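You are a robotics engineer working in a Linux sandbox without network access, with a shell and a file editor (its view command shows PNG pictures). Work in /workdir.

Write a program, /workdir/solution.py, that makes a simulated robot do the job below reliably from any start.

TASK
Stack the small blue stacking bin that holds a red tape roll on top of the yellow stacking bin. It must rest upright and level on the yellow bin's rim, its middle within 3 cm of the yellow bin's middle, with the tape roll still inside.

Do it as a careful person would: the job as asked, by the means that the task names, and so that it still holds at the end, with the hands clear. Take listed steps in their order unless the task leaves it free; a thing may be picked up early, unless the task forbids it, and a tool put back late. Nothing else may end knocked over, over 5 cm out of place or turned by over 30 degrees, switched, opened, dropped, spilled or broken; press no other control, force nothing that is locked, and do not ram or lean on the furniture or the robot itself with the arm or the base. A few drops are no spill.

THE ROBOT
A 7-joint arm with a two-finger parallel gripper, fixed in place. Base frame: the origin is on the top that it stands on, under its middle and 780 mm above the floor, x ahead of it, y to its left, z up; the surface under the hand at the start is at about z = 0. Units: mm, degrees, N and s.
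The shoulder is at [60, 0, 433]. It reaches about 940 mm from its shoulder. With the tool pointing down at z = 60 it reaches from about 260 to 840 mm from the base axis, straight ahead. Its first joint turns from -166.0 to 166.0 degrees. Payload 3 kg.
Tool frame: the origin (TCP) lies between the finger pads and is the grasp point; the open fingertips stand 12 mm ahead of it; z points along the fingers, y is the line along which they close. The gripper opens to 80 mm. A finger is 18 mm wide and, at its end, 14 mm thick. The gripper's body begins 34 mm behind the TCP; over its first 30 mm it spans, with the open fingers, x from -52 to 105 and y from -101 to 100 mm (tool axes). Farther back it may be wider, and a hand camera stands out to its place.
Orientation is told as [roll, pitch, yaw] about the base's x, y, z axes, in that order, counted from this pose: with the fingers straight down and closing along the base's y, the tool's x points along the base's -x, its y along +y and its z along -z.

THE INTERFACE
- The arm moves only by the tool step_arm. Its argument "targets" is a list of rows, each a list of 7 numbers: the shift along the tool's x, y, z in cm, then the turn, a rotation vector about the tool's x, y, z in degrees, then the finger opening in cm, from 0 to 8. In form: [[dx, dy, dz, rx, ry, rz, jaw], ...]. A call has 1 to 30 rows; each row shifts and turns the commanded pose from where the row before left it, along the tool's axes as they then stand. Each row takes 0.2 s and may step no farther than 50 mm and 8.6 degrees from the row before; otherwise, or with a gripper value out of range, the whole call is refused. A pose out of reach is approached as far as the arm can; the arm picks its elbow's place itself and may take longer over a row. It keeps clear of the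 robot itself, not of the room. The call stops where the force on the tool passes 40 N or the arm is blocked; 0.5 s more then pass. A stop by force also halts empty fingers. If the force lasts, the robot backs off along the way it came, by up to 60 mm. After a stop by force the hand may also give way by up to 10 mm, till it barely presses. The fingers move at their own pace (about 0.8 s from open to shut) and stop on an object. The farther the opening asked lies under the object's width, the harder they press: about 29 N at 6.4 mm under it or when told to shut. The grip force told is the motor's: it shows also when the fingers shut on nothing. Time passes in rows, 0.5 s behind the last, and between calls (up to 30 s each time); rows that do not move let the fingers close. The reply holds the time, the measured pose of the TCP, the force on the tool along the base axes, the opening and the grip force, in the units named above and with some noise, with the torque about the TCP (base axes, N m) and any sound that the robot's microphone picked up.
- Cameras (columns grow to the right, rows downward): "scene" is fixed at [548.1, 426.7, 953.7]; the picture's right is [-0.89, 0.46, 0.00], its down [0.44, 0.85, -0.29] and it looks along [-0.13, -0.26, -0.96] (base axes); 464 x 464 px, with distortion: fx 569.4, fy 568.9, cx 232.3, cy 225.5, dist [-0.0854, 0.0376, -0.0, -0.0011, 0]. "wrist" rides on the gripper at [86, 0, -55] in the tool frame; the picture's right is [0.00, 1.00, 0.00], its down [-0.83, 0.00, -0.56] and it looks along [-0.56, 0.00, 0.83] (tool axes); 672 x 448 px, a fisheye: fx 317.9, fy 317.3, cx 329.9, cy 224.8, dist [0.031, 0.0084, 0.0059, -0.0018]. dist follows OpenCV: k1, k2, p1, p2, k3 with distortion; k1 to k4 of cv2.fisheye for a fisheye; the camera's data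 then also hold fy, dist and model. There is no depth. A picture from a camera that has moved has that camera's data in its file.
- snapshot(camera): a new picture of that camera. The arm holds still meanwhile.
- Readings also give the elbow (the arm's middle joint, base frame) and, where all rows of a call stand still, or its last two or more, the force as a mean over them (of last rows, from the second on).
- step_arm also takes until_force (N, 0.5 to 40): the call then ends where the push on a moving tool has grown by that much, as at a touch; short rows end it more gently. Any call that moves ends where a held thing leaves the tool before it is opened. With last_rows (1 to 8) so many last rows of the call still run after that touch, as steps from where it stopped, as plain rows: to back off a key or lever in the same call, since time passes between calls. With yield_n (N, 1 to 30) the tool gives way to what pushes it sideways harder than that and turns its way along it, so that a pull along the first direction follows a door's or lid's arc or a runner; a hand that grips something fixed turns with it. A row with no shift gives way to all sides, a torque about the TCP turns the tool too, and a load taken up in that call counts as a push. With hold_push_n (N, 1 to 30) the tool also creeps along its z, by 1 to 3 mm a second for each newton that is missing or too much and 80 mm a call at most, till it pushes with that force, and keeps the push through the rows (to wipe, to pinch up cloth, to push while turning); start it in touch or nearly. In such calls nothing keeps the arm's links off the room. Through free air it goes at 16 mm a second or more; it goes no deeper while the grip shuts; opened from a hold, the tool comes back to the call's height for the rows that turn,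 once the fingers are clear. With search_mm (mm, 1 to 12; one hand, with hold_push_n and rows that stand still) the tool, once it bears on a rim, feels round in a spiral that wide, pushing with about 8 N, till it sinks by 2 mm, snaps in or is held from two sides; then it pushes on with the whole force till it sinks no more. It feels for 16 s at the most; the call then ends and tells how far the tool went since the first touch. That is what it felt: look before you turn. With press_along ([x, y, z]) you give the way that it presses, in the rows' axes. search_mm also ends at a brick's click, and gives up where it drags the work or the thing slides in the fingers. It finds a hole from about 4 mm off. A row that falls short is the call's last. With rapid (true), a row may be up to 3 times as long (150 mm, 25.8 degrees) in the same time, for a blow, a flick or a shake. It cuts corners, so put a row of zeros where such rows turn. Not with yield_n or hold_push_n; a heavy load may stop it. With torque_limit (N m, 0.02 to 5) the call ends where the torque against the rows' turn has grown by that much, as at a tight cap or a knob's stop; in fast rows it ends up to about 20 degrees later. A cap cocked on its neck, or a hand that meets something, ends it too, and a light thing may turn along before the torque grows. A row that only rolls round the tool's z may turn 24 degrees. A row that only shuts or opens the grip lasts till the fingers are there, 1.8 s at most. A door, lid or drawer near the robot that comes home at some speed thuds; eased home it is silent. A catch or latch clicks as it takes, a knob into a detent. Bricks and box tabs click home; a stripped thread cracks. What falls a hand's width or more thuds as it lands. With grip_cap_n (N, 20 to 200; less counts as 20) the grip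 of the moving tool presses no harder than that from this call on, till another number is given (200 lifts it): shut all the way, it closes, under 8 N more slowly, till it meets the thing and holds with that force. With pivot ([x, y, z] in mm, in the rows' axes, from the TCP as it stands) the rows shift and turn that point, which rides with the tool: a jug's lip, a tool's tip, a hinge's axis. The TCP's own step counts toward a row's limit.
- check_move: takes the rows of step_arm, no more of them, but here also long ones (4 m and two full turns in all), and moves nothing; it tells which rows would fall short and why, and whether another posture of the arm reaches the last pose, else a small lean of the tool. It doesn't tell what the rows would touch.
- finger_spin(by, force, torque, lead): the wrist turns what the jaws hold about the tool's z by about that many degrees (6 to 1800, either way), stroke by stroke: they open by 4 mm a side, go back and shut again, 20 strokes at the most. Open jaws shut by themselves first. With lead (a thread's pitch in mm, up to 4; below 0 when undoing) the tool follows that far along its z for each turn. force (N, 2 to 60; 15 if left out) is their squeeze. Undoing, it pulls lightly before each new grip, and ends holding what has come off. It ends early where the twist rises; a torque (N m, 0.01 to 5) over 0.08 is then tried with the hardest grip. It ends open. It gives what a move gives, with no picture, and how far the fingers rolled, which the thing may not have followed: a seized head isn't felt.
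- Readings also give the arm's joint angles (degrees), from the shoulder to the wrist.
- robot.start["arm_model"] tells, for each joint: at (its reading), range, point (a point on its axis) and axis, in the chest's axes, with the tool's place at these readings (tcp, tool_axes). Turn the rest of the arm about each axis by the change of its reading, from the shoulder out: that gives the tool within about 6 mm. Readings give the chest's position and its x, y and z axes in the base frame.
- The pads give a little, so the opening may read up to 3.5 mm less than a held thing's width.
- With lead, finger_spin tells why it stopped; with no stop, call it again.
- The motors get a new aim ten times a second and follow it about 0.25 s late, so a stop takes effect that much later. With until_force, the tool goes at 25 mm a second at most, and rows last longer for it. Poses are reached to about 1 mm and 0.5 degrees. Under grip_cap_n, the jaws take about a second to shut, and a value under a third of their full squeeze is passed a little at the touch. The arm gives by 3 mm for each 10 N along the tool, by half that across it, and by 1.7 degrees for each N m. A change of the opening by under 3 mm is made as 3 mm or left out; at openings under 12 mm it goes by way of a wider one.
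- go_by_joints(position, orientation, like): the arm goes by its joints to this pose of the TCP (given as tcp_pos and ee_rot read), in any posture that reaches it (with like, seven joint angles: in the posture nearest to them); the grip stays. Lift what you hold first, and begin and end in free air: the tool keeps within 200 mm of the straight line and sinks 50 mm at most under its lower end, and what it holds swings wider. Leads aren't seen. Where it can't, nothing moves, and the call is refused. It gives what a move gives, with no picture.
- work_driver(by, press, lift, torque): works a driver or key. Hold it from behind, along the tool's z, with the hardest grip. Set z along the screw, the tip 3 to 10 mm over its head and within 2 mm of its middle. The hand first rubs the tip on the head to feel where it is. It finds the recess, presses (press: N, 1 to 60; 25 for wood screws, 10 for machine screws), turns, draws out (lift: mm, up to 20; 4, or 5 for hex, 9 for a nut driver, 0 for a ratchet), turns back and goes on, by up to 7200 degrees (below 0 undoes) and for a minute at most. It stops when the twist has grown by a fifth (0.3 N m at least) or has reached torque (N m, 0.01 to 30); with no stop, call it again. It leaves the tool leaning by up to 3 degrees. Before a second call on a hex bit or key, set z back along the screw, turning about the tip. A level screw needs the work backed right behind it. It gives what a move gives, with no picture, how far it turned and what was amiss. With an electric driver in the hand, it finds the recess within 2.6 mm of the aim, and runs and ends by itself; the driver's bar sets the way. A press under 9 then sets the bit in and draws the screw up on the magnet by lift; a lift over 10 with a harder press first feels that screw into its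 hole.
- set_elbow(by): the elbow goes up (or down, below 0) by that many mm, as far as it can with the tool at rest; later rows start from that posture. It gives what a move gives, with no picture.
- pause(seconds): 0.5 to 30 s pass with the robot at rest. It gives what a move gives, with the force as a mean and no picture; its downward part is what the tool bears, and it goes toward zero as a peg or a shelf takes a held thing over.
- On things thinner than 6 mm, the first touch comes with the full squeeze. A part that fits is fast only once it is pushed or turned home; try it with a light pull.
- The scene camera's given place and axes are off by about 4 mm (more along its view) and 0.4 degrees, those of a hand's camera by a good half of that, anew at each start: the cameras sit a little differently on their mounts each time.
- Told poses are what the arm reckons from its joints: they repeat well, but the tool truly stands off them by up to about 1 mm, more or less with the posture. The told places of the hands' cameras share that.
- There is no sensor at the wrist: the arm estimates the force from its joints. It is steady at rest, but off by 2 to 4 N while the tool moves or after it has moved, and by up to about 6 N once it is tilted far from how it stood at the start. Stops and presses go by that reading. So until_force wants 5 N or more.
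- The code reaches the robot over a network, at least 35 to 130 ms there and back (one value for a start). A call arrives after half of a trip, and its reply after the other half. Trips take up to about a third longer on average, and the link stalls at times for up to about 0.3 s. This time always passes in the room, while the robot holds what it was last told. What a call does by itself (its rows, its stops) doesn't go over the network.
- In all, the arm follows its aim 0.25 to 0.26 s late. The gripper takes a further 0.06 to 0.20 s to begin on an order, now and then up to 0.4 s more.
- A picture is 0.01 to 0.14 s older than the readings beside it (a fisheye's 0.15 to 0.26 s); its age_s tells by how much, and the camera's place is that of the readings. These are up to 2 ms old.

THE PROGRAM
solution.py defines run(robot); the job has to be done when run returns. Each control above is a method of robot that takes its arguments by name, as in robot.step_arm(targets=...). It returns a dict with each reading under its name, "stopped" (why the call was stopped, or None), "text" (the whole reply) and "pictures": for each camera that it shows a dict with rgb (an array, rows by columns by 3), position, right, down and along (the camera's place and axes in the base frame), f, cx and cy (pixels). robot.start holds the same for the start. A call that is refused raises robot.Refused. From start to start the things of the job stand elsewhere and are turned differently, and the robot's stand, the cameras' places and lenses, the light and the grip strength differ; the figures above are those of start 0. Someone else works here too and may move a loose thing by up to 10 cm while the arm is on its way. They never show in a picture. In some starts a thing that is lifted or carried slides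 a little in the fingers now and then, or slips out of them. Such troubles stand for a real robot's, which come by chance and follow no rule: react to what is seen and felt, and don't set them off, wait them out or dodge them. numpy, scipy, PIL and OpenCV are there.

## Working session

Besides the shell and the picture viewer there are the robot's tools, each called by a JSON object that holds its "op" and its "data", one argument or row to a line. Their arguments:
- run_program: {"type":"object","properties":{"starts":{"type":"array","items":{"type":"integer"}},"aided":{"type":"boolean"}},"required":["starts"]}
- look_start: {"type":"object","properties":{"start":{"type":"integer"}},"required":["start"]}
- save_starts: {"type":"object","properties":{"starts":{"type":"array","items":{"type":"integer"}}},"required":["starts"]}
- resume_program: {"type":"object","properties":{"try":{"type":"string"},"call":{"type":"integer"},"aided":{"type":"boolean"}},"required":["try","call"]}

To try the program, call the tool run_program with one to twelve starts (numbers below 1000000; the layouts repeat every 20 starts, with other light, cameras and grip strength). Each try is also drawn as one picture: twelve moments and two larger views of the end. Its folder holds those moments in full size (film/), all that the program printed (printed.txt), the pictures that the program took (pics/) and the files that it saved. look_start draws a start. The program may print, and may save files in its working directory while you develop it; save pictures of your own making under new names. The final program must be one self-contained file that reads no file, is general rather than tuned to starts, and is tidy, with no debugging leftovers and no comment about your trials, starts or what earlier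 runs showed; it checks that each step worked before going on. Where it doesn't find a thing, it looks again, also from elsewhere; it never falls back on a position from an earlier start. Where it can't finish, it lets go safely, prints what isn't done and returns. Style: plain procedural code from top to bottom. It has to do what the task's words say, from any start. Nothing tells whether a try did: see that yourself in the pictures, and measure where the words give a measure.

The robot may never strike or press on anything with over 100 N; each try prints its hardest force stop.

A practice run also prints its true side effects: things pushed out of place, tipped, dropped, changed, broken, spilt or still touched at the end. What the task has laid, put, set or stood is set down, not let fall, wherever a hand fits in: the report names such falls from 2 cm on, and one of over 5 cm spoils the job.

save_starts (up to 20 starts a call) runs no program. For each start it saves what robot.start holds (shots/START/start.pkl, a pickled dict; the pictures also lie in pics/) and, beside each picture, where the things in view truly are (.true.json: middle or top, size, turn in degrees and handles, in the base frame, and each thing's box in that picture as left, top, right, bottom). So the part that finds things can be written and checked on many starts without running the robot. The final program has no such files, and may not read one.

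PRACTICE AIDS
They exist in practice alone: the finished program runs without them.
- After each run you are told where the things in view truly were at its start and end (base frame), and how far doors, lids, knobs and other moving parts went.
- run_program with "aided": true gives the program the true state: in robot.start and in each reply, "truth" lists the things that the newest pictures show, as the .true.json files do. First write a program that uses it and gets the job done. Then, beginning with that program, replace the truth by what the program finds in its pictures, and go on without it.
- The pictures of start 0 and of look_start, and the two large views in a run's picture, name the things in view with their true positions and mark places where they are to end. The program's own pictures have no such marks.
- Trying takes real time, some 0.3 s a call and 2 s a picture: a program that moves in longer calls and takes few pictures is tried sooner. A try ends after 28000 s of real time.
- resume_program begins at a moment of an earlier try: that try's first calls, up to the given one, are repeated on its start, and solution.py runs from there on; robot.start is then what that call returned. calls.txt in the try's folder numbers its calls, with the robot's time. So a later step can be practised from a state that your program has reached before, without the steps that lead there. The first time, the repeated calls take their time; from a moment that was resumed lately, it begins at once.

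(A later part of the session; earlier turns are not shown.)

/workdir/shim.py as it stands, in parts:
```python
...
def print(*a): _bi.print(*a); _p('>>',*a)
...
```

View /workdir/runs/035_start1013/film.png

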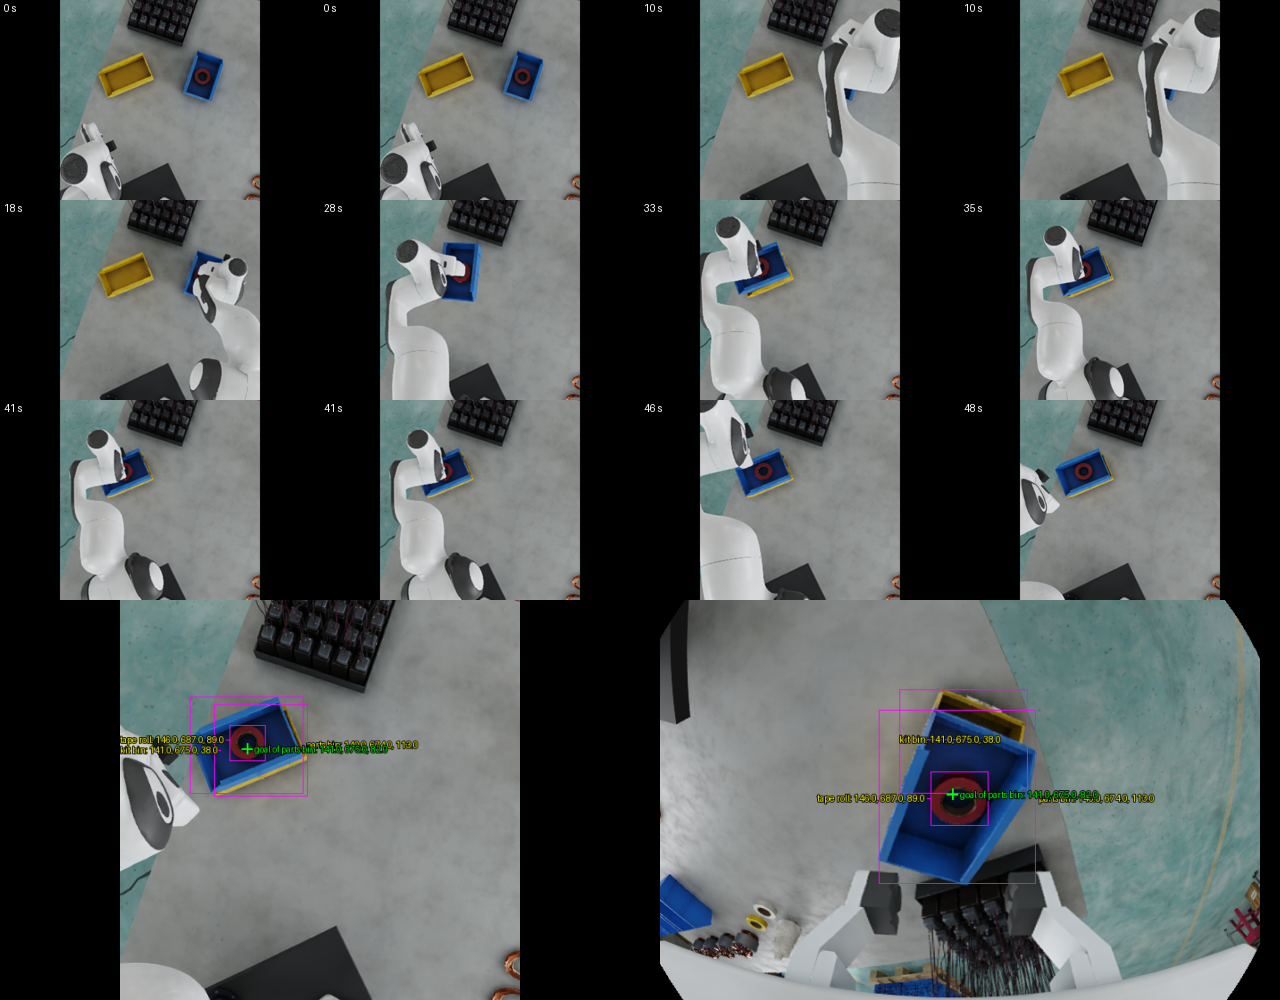

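```bash
cd /workdir && for s in 1013 1015 1018 1010; do echo == $s; cut -c1-170 runs/035_start$s/calls.txt; done; for d in runs/034_* runs/035_*; do echo -n "$d "; wc -l < $d/calls.txt; done
```

```text
== 1013
1 0.1 s snapshot
2 2.8 s step_arm
3 9.5 s step_arm
4 10.8 s step_arm
5 12.4 s step_arm
6 12.6 s snapshot
7 14.3 s step_arm
8 14.5 s snapshot
9 17.9 s step_arm
10 19.2 s step_arm
11 19.3 s snapshot
12 21.5 s step_arm
13 28.1 s step_arm
14 31.0 s step_arm
15 31.1 s snapshot
16 33.3 s step_arm
17 35.3 s step_arm
18 35.4 s snapshot
19 35.7 s snapshot
20 37.3 s step_arm
21 40.6 s step_arm
22 40.8 s snapshot
23 42.0 s step_arm
24 42.1 s snapshot
25 43.3 s step_arm
26 44.7 s step_arm
27 46.4 s step_arm
28 48.1 s step_arm
29 48.3 s snapshot
== 1015
1 1.2 s step_arm
2 3.5 s go_by_joints
3 3.7 s snapshot
4 6.0 s step_arm
5 11.2 s step_arm
6 12.8 s step_arm
7 12.9 s snapshot
8 14.4 s step_arm
9 14.5 s snapshot
10 18.1 s step_arm
11 19.3 s step_arm
12 19.4 s snapshot
13 21.5 s step_arm
14 27.2 s step_arm
15 27.3 s snapshot
16 28.7 s step_arm
17 29.9 s step_arm
18 30.0 s snapshot
19 30.3 s snapshot
20 31.8 s step_arm
21 35.0 s step_arm
22 35.1 s snapshot
23 36.3 s step_arm
24 36.5 s snapshot
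25 37.5 s step_arm
26 39.0 s step_arm
27 40.6 s step_arm
28 42.2 s step_arm
29 42.3 s snapshot
== 1018
1 0.1 s snapshot
2 2.6 s step_arm
3 9.3 s step_arm
4 10.4 s step_arm
5 12.2 s step_arm
6 12.3 s snapshot
7 14.0 s step_arm
8 14.1 s snapshot
9 16.8 s step_arm
10 18.0 s step_arm
11 18.1 s snapshot
12 20.1 s step_arm
13 25.9 s step_arm
14 26.0 s snapshot
15 27.3 s step_arm
16 28.6 s step_arm
17 28.7 s snapshot
18 28.9 s snapshot
19 30.3 s step_arm
20 33.4 s step_arm
21 33.5 s snapshot
22 34.6 s step_arm
23 34.6 s snapshot
24 35.7 s step_arm
25 37.1 s step_arm
26 38.7 s step_arm
27 40.2 s step_arm
28 40.3 s snapshot
== 1010
1 0.1 s snapshot
2 3.8 s step_arm
3 5.4 s step_arm
4 5.5 s snapshot
5 7.2 s step_arm
6 7.4 s snapshot
7 10.1 s step_arm
8 11.4 s step_arm
9 11.5 s snapshot
10 13.6 s step_arm
11 16.8 s step_arm
12 17.0 s snapshot
13 18.3 s step_arm
14 19.6 s step_arm
15 19.7 s snapshot
16 20.0 s snapshot
17 21.7 s step_arm
18 23.8 s step_arm
19 23.9 s snapshot
20 25.2 s step_arm
21 25.3 s snapshot
22 26.4 s step_arm
23 27.9 s step_arm
24 29.6 s step_arm
25 31.0 s step_arm
26 31.1 s snapshot
runs/034_start1000 27
runs/034_start1001 27
runs/034_start1002 27
runs/034_start1003 27
runs/034_start1004 27
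runs/034_start1005 28
runs/034_start1006 28
runs/034_start1007 27
runs/034_start1008 27
runs/034_start1009 27
runs/035_start1010 26
runs/035_start1011 27
runs/035_start1012 27
runs/035_start1013 29
runs/035_start1014 27
runs/035_start1015 29
runs/035_start1016 27
runs/035_start1017 27
runs/035_start1018 28
runs/035_start1019 27
```

```bash
cd /workdir && ls runs/035_start1013/pics | head -40; cat > cmp.py <<'EOF'
import glob, numpy as np, cv2
from PIL import Image
rows=[]
for d in sorted(glob.glob('runs/035_*')):
    w=sorted(glob.glob(d+'/pics/*wrist.png'))
    ims=[np.array(Image.open(f).convert('RGB').resize((252,168))) for f in w[-6:-2]]
    row=np.hstack(ims).copy()
    cv2.putText(row,d[-4:],(4,16),0,0.5,(255,255,0),1)
    rows.append(row)
    print(d,[f.split('/')[-1] for f in w])
Image.fromarray(np.vstack(rows)).save('cmp035.png')
EOF
python cmp.py
```

```text
000_scene.json
000_scene.png
000_wrist.json
000_wrist.png
001_scene.json
001_scene.png
007_wrist.json
007_wrist.png
009_wrist.json
009_wrist.png
013_wrist.json
013_wrist.png
018_wrist.json
018_wrist.png
022_scene.json
022_scene.png
023_wrist.json
023_wrist.png
027_wrist.json
027_wrist.png
029_wrist.json
029_wrist.png
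035_wrist.json
035_wrist.png
runs/035_start1010 ['000_wrist.png', '005_wrist.png', '007_wrist.png', '011_wrist.png', '015_wrist.png', '019_wrist.png', '022_wrist.png', '025_wrist.png', '031_wrist.png']
runs/035_start1011 ['000_wrist.png', '006_wrist.png', '008_wrist.png', '012_wrist.png', '016_wrist.png', '020_wrist.png', '023_wrist.png', '026_wrist.png', '032_wrist.png']
runs/035_start1012 ['000_wrist.png', '006_wrist.png', '008_wrist.png', '012_wrist.png', '016_wrist.png', '020_wrist.png', '023_wrist.png', '026_wrist.png', '032_wrist.png']
runs/035_start1013 ['000_wrist.png', '007_wrist.png', '009_wrist.png', '013_wrist.png', '018_wrist.png', '023_wrist.png', '027_wrist.png', '029_wrist.png', '035_wrist.png']
runs/035_start1014 ['000_wrist.png', '006_wrist.png', '008_wrist.png', '012_wrist.png', '016_wrist.png', '020_wrist.png', '024_wrist.png', '026_wrist.png', '032_wrist.png']
runs/035_start1015 ['000_wrist.png', '008_wrist.png', '010_wrist.png', '014_wrist.png', '018_wrist.png', '022_wrist.png', '025_wrist.png', '028_wrist.png', '034_wrist.png']
runs/035_start1016 ['000_wrist.png', '006_wrist.png', '008_wrist.png', '012_wrist.png', '016_wrist.png', '020_wrist.png', '023_wrist.png', '026_wrist.png', '032_wrist.png']
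runs/035_start1017 ['000_wrist.png', '006_wrist.png', '008_wrist.png', '012_wrist.png', '016_wrist.png', '020_wrist.png', '023_wrist.png', '026_wrist.png', '032_wrist.png']
runs/035_start1018 ['000_wrist.png', '007_wrist.png', '009_wrist.png', '013_wrist.png', '017_wrist.png', '021_wrist.png', '024_wrist.png', '027_wrist.png', '033_wrist.png']
runs/035_start1019 ['000_wrist.png', '006_wrist.png', '008_wrist.png', '012_wrist.png', '016_wrist.png', '020_wrist.png', '023_wrist.png', '026_wrist.png', '032_wrist.png']
```

View /workdir/cmp035.png

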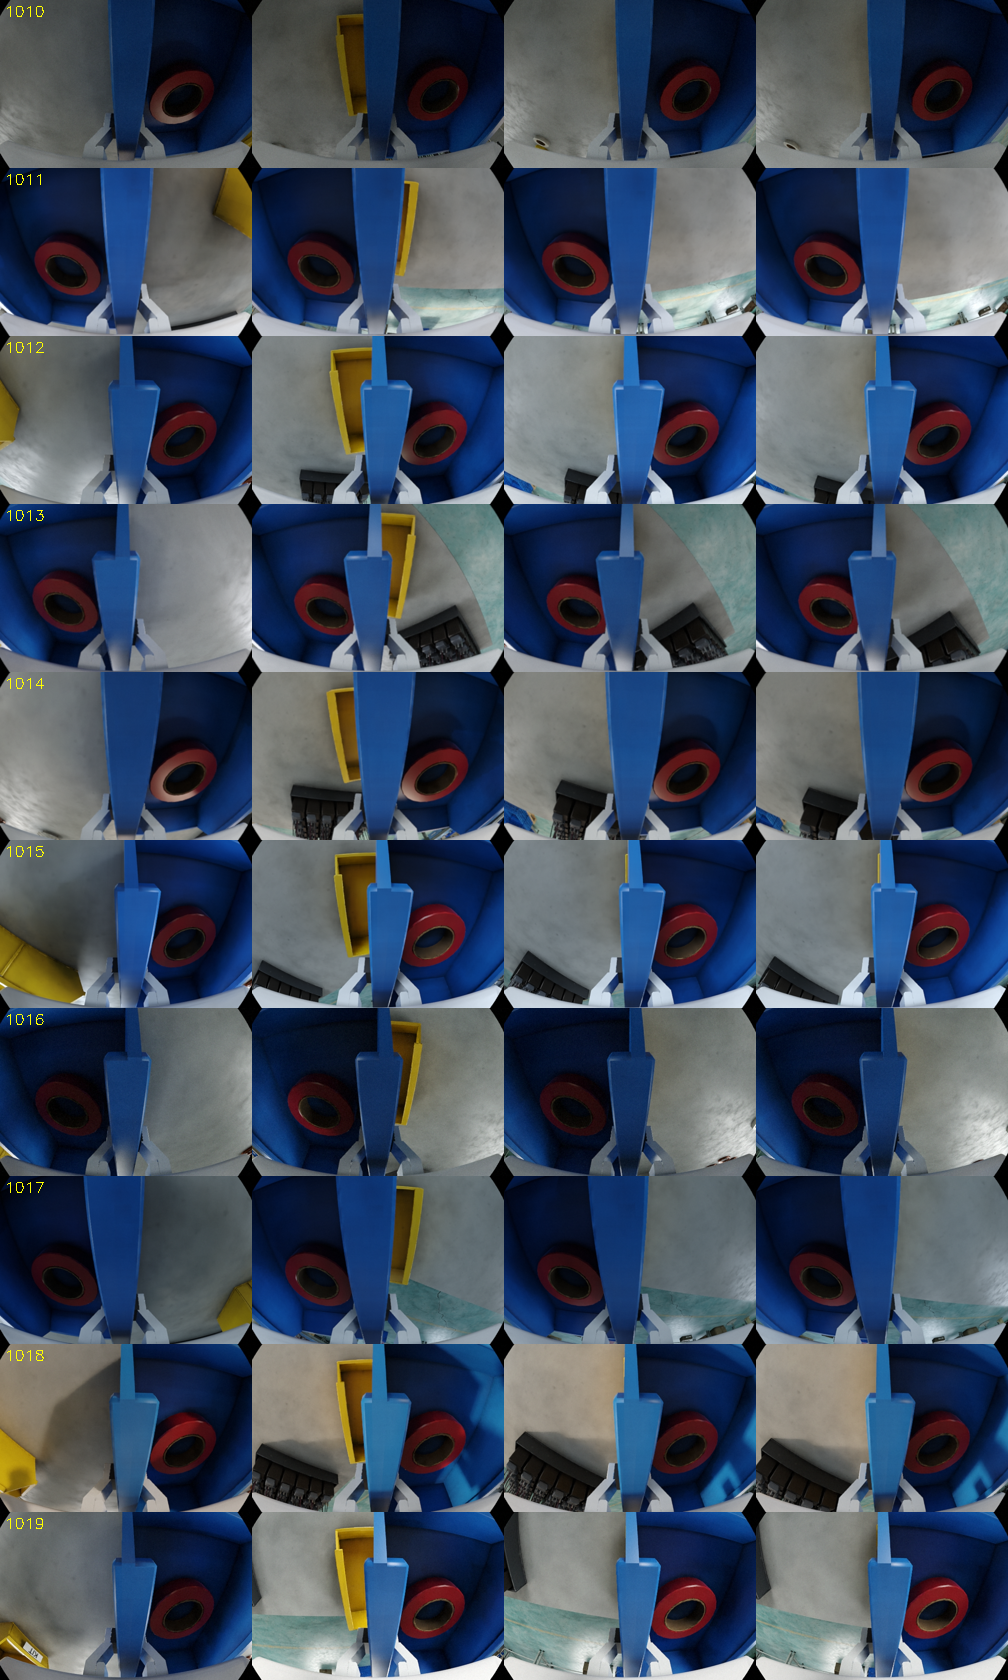

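```bash
cd /workdir && sed -e 's/035/034/g' cmp.py > cmp2.py && python cmp2.py | wc -l
```

```text
10
```

{"op": "run_program", "data": {
  "starts": [2041,2062,2083,2104,2125,2147,2169,2192,2213,2235,2258,2279],
  "aided": false
}}

```text
start 2041: the program ran to its end; ended at 32 s after 26 calls; force stops 0; side effects: none; picture: runs/036_start2041/film.png
truly, at the start (base frame, mm): parts bin middle [628.0, 120.0, 38.0], turned 90.0 degrees; kit bin middle [688.0, 461.0, 38.0], turned -176.0 degrees; copper coil middle [298.0, -352.0, 8.0], turned 94.0 degrees
truly, at the end (base frame, mm): parts bin middle [691.0, 463.0, 113.0], turned -176.0 degrees; kit bin middle [688.0, 461.0, 38.0], turned -176.0 degrees; tape roll middle [691.0, 463.0, 89.0], turned -176.0 degrees; field coil middle [854.0, 295.0, 172.0], turned 89.0 degrees; field coil middle [855.0, 342.0, 172.0], turned 89.0 degrees; field coil middle [855.0, 389.0, 171.0], turned 90.0 degrees; field coil middle [855.0, 436.0, 172.0], turned 91.0 degrees; field coil middle [911.0, 342.0, 172.0], turned 88.0 degrees; field coil middle [912.0, 295.0, 172.0], turned 91.0 degrees; field coil middle [855.0, 483.0, 172.0], turned 91.0 degrees; field coil middle [912.0, 389.0, 172.0], turned 91.0 degrees; field coil middle [912.0, 436.0, 172.0], turned 91.0 degrees; field coil middle [854.0, 530.0, 171.0], turned 92.0 degrees; field coil middle [912.0, 482.0, 172.0], turned 89.0 degrees; field coil middle [968.0, 295.0, 172.0], turned 90.0 degrees; field coil middle [969.0, 342.0, 171.0], turned 88.0 degrees
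Done: the blue bin with its roll rests level on the yellow one, 4 mm off its middle.

start 2062: the program ran to its end; ended at 30 s after 27 calls; force stops 0; side effects: none; picture: runs/036_start2062/film.png
truly, at the start (base frame, mm): parts bin middle [445.0, 120.0, 38.0], turned 90.0 degrees; kit bin middle [518.0, 406.0, 38.0], turned 109.0 degrees; tape roll middle [445.0, 120.0, 14.0], turned 90.0 degrees
truly, at the end (base frame, mm): parts bin middle [517.0, 404.0, 113.0], turned 109.0 degrees; kit bin middle [518.0, 406.0, 38.0], turned 109.0 degrees; tape roll middle [516.0, 408.0, 89.0], turned 109.0 degrees
Done: the blue bin with its roll rests level on the yellow one, 3 mm off its middle.

start 2083: the program ran to its end; ended at 33 s after 27 calls; force stops 0; side effects: none; picture: runs/036_start2083/film.png
truly, at the start (base frame, mm): parts bin middle [541.0, 70.0, 38.0], turned 90.0 degrees; kit bin middle [449.0, 287.0, 38.0], turned 73.0 degrees
truly, at the end (base frame, mm): parts bin middle [449.0, 286.0, 113.0], turned 73.0 degrees; kit bin middle [449.0, 287.0, 38.0], turned 73.0 degrees; tape roll middle [450.0, 291.0, 89.0], turned 74.0 degrees
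Done: the blue bin with its roll rests level on the yellow one, 2 mm off its middle.

start 2104: the program ran to its end; ended at 33 s after 27 calls; force stops 0; side effects: none; picture: runs/036_start2104/film.png
truly, at the start (base frame, mm): parts bin middle [470.0, 287.0, 38.0], turned 0.0 degrees; kit bin middle [718.0, 211.0, 38.0], turned 7.0 degrees; field coil middle [645.0, -204.0, 172.0], turned -1.0 degrees; tape roll middle [470.0, 287.0, 14.0], turned 0.0 degrees; field coil middle [691.0, -205.0, 172.0], turned -1.0 degrees; field coil middle [645.0, -262.0, 172.0], turned 1.0 degrees; field coil middle [739.0, -205.0, 171.0], turned 0.0 degrees; field coil middle [691.0, -262.0, 172.0], turned -2.0 degrees; field coil middle [786.0, -205.0, 172.0], turned 1.0 degrees; field coil middle [738.0, -262.0, 172.0], turned 1.0 degrees
truly, at the end (base frame, mm): parts bin middle [720.0, 210.0, 113.0], turned 7.0 degrees; kit bin middle [718.0, 211.0, 38.0], turned 7.0 degrees; tape roll middle [719.0, 210.0, 89.0], turned 7.0 degrees; field coil middle [691.0, -205.0, 172.0], turned -1.0 degrees; field coil middle [645.0, -204.0, 172.0], turned -1.0 degrees; field coil middle [739.0, -205.0, 171.0], turned 0.0 degrees; field coil middle [786.0, -205.0, 172.0], turned 1.0 degrees; field coil middle [832.0, -205.0, 172.0], turned 0.0 degrees
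Done: the blue bin with its roll rests level on the yellow one, 3 mm off its middle.

start 2125: the program ran to its end; ended at 32 s after 27 calls; force stops 0; side effects: none; picture: runs/036_start2125/film.png
truly, at the start (base frame, mm): parts bin middle [488.0, 233.0, 38.0], turned 135.0 degrees; kit bin middle [342.0, 394.0, 38.0], turned 37.0 degrees; tape roll middle [488.0, 233.0, 14.0], turned 135.0 degrees; copper coil middle [672.0, -250.0, 8.0], turned 139.0 degrees; copper coil middle [599.0, -319.0, 8.0], turned 135.0 degrees; tape roll middle [799.0, -7.0, 10.0], turned 135.0 degrees; copper coil middle [528.0, -388.0, 8.0], turned 132.0 degrees
truly, at the end (base frame, mm): parts bin middle [342.0, 390.0, 113.0], turned -142.0 degrees; kit bin middle [342.0, 394.0, 38.0], turned 37.0 degrees; tape roll middle [342.0, 391.0, 89.0], turned -143.0 degrees
Done: the blue bin with its roll rests level on the yellow one, 2 mm off its middle.

start 2147: the program ran to its end; ended at 36 s after 27 calls; force stops 0; side effects: none; picture: runs/036_start2147/film.png
truly, at the start (base frame, mm): parts bin middle [500.0, 235.0, 38.0], turned 90.0 degrees; kit bin middle [306.0, 483.0, 38.0], turned 78.0 degrees
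truly, at the end (base frame, mm): parts bin middle [307.0, 482.0, 113.0], turned 78.0 degrees; kit bin middle [306.0, 483.0, 38.0], turned 78.0 degrees; tape roll middle [309.0, 488.0, 89.0], turned 78.0 degrees
Done: the blue bin with its roll rests level on the yellow one, 2 mm off its middle.

start 2169: the program ran to its end; ended at 35 s after 27 calls; force stops 0; side effects: none; picture: runs/036_start2169/film.png
truly, at the start (base frame, mm): parts bin middle [470.0, 292.0, 38.0], turned 0.0 degrees; kit bin middle [844.0, 60.0, 38.0], turned 154.0 degrees; tape roll middle [470.0, 292.0, 14.0], turned 0.0 degrees; tape roll middle [80.0, 242.0, 10.0], turned 0.0 degrees; copper coil middle [-2.0, 352.0, 8.0], turned 4.0 degrees
truly, at the end (base frame, mm): parts bin middle [845.0, 63.0, 113.0], turned -26.0 degrees; kit bin middle [844.0, 60.0, 38.0], turned 154.0 degrees; tape roll middle [844.0, 64.0, 89.0], turned -26.0 degrees; field coil middle [739.0, -205.0, 171.0], turned 0.0 degrees; field coil middle [786.0, -205.0, 172.0], turned 1.0 degrees; field coil middle [691.0, -205.0, 172.0], turned -1.0 degrees; field coil middle [832.0, -205.0, 172.0], turned 0.0 degrees; field coil middle [645.0, -204.0, 172.0], turned -1.0 degrees; field coil middle [880.0, -204.0, 171.0], turned 2.0 degrees; field coil middle [738.0, -262.0, 172.0], turned 1.0 degrees; field coil middle [786.0, -262.0, 172.0], turned 1.0 degrees; field coil middle [691.0, -262.0, 172.0], turned -2.0 degrees; field coil middle [832.0, -262.0, 172.0], turned -1.0 degrees; field coil middle [645.0, -262.0, 172.0], turned 1.0 degrees; field coil middle [880.0, -262.0, 172.0], turned 1.0 degrees; field coil middle [738.0, -319.0, 172.0], turned 0.0 degrees
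Done: the blue bin with its roll rests level on the yellow one, 1 mm off its middle.

start 2192: the program ran to its end; ended at 37 s after 27 calls; force stops 0; side effects: none; picture: runs/036_start2192/film.png
truly, at the start (base frame, mm): parts bin middle [470.0, 272.0, 38.0], turned 0.0 degrees; kit bin middle [764.0, 173.0, 38.0], turned -157.0 degrees; copper coil middle [1.0, 452.0, 8.0], turned 0.0 degrees; copper coil middle [-2.0, 352.0, 8.0], turned 4.0 degrees; copper coil middle [2.0, 551.0, 8.0], turned -3.0 degrees; tape roll middle [80.0, 222.0, 10.0], turned 0.0 degrees; copper coil middle [1.0, 651.0, 8.0], turned -4.0 degrees; tape roll middle [470.0, 272.0, 14.0], turned 0.0 degrees; copper coil middle [-160.0, 449.0, 8.0], turned 4.0 degrees; tape roll middle [-50.0, 172.0, 10.0], turned 0.0 degrees; copper coil middle [-160.0, 352.0, 8.0], turned -6.0 degrees
truly, at the end (base frame, mm): parts bin middle [764.0, 176.0, 113.0], turned -156.0 degrees; kit bin middle [764.0, 173.0, 38.0], turned -157.0 degrees; tape roll middle [762.0, 175.0, 89.0], turned -156.0 degrees
Done: the blue bin with its roll rests level on the yellow one, 3 mm off its middle.

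start 2213: the program ran to its end; ended at 45 s after 29 calls; force stops 0; side effects: none; picture: runs/036_start2213/film.png
truly, at the start (base frame, mm): parts bin middle [482.0, 511.0, 38.0], turned 135.0 degrees; kit bin middle [141.0, 675.0, 38.0], turned -93.0 degrees; tape roll middle [482.0, 511.0, 14.0], turned 135.0 degrees
truly, at the end (base frame, mm): parts bin middle [140.0, 674.0, 113.0], turned -93.0 degrees; kit bin middle [141.0, 675.0, 38.0], turned -93.0 degrees; tape roll middle [146.0, 688.0, 89.0], turned -89.0 degrees
Done: the blue bin with its roll rests level on the yellow one, 2 mm off its middle.

start 2235: the program ran to its end; ended at 39 s after 28 calls; force stops 0; side effects: none; picture: runs/036_start2235/film.png
truly, at the start (base frame, mm): parts bin middle [465.0, 70.0, 38.0], turned 90.0 degrees; kit bin middle [393.0, 331.0, 38.0], turned -37.0 degrees; tape roll middle [465.0, 70.0, 14.0], turned 90.0 degrees
truly, at the end (base frame, mm): parts bin middle [394.0, 331.0, 113.0], turned -38.0 degrees; kit bin middle [393.0, 331.0, 38.0], turned -37.0 degrees; tape roll middle [395.0, 329.0, 89.0], turned -36.0 degrees
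Done: the blue bin with its roll rests level on the yellow one, 0 mm off its middle.

start 2258: the program ran to its end; ended at 40 s after 28 calls; force stops 0; side effects: none; picture: runs/036_start2258/film.png
truly, at the start (base frame, mm): parts bin middle [240.0, 467.0, 38.0], turned 135.0 degrees; kit bin middle [2.0, 688.0, 38.0], turned -3.0 degrees; tape roll middle [240.0, 467.0, 14.0], turned 135.0 degrees
truly, at the end (base frame, mm): parts bin middle [3.0, 691.0, 113.0], turned -3.0 degrees; kit bin middle [2.0, 688.0, 38.0], turned -3.0 degrees; tape roll middle [10.0, 692.0, 89.0], turned -4.0 degrees; field coil middle [328.0, 811.0, 172.0], turned 134.0 degrees; field coil middle [294.0, 844.0, 171.0], turned 135.0 degrees; field coil middle [360.0, 777.0, 172.0], turned 134.0 degrees; field coil middle [261.0, 878.0, 172.0], turned 136.0 degrees; field coil middle [228.0, 910.0, 172.0], turned 135.0 degrees; field coil middle [194.0, 943.0, 171.0], turned 137.0 degrees
Done: the blue bin with its roll rests level on the yellow one, 3 mm off its middle.

start 2279: the program ran to its end; ended at 36 s after 27 calls; force stops 0; side effects: none; picture: runs/036_start2279/film.png
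truly, at the start (base frame, mm): parts bin middle [635.0, 120.0, 38.0], turned 90.0 degrees; kit bin middle [508.0, 481.0, 38.0], turned 11.0 degrees
truly, at the end (base frame, mm): parts bin middle [508.0, 483.0, 113.0], turned 11.0 degrees; kit bin middle [508.0, 481.0, 38.0], turned 11.0 degrees; tape roll middle [502.0, 484.0, 89.0], turned 13.0 degrees; field coil middle [855.0, 341.0, 172.0], turned 89.0 degrees; field coil middle [855.0, 389.0, 171.0], turned 90.0 degrees; field coil middle [854.0, 295.0, 172.0], turned 89.0 degrees; field coil middle [855.0, 436.0, 172.0], turned 91.0 degrees
Done: the blue bin with its roll rests level on the yellow one, 1 mm off its middle.
```

```bash
cd /workdir && sed -e 's/035/036/g' cmp.py > cmp3.py && python cmp3.py | wc -l && python - <<'EOF'
from PIL import Image
a=Image.open('cmp034.png'); b=Image.open('cmp036.png')
# first and third columns: at the pinch and just before set-down
def two(im):
    o=Image.new('RGB',(504,im.height)); o.paste(im.crop((0,0,252,im.height)),(0,0)); o.paste(im.crop((504,0,756,im.height)),(252,0)); return o
a,b=two(a),two(b)
o=Image.new('RGB',(1020,b.height)); o.paste(a,(0,0)); o.paste(b,(516,0)); o.save('cmp_034_036.png')
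EOF
md5sum solution.py runs/036_start2279/solution.py
```

```text
12
69b5b41d12967fe728abe383608c338e  solution.py
69b5b41d12967fe728abe383608c338e  runs/036_start2279/solution.py
```

View /workdir/cmp_034_036.png

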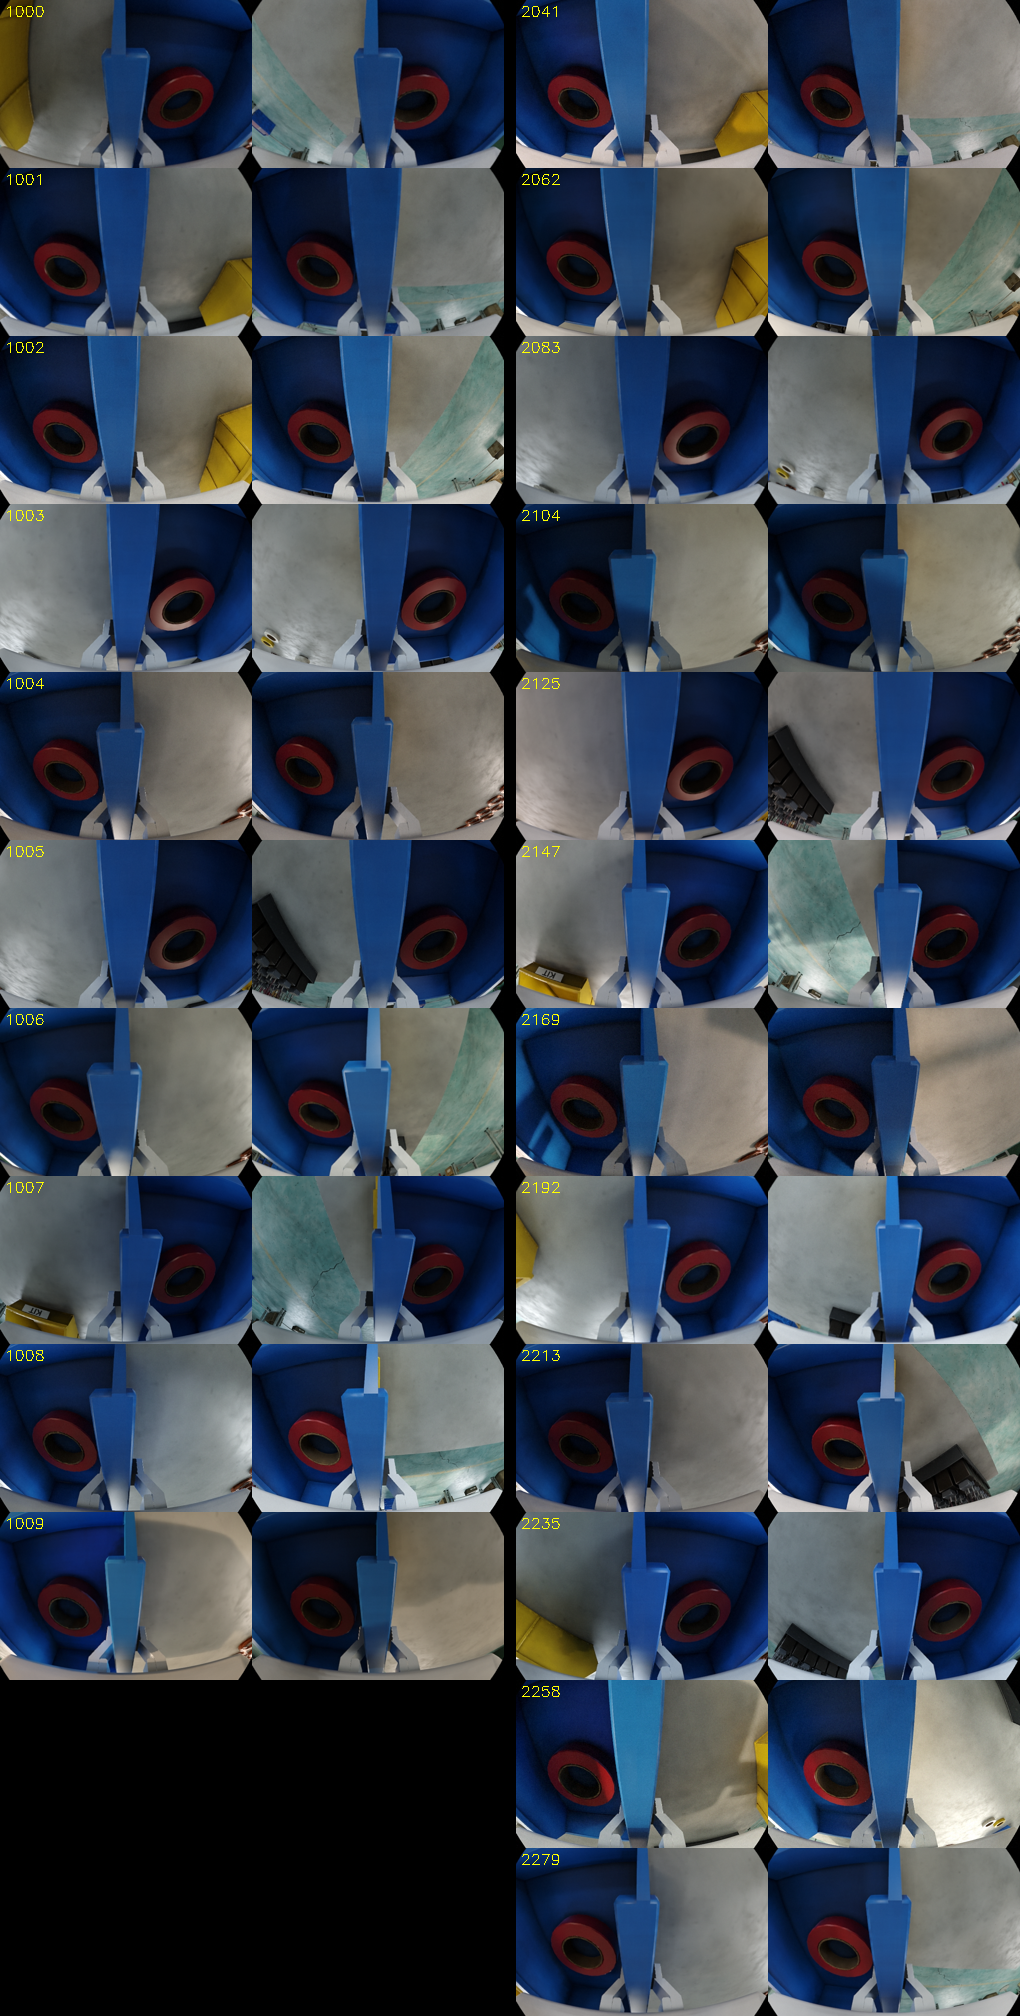

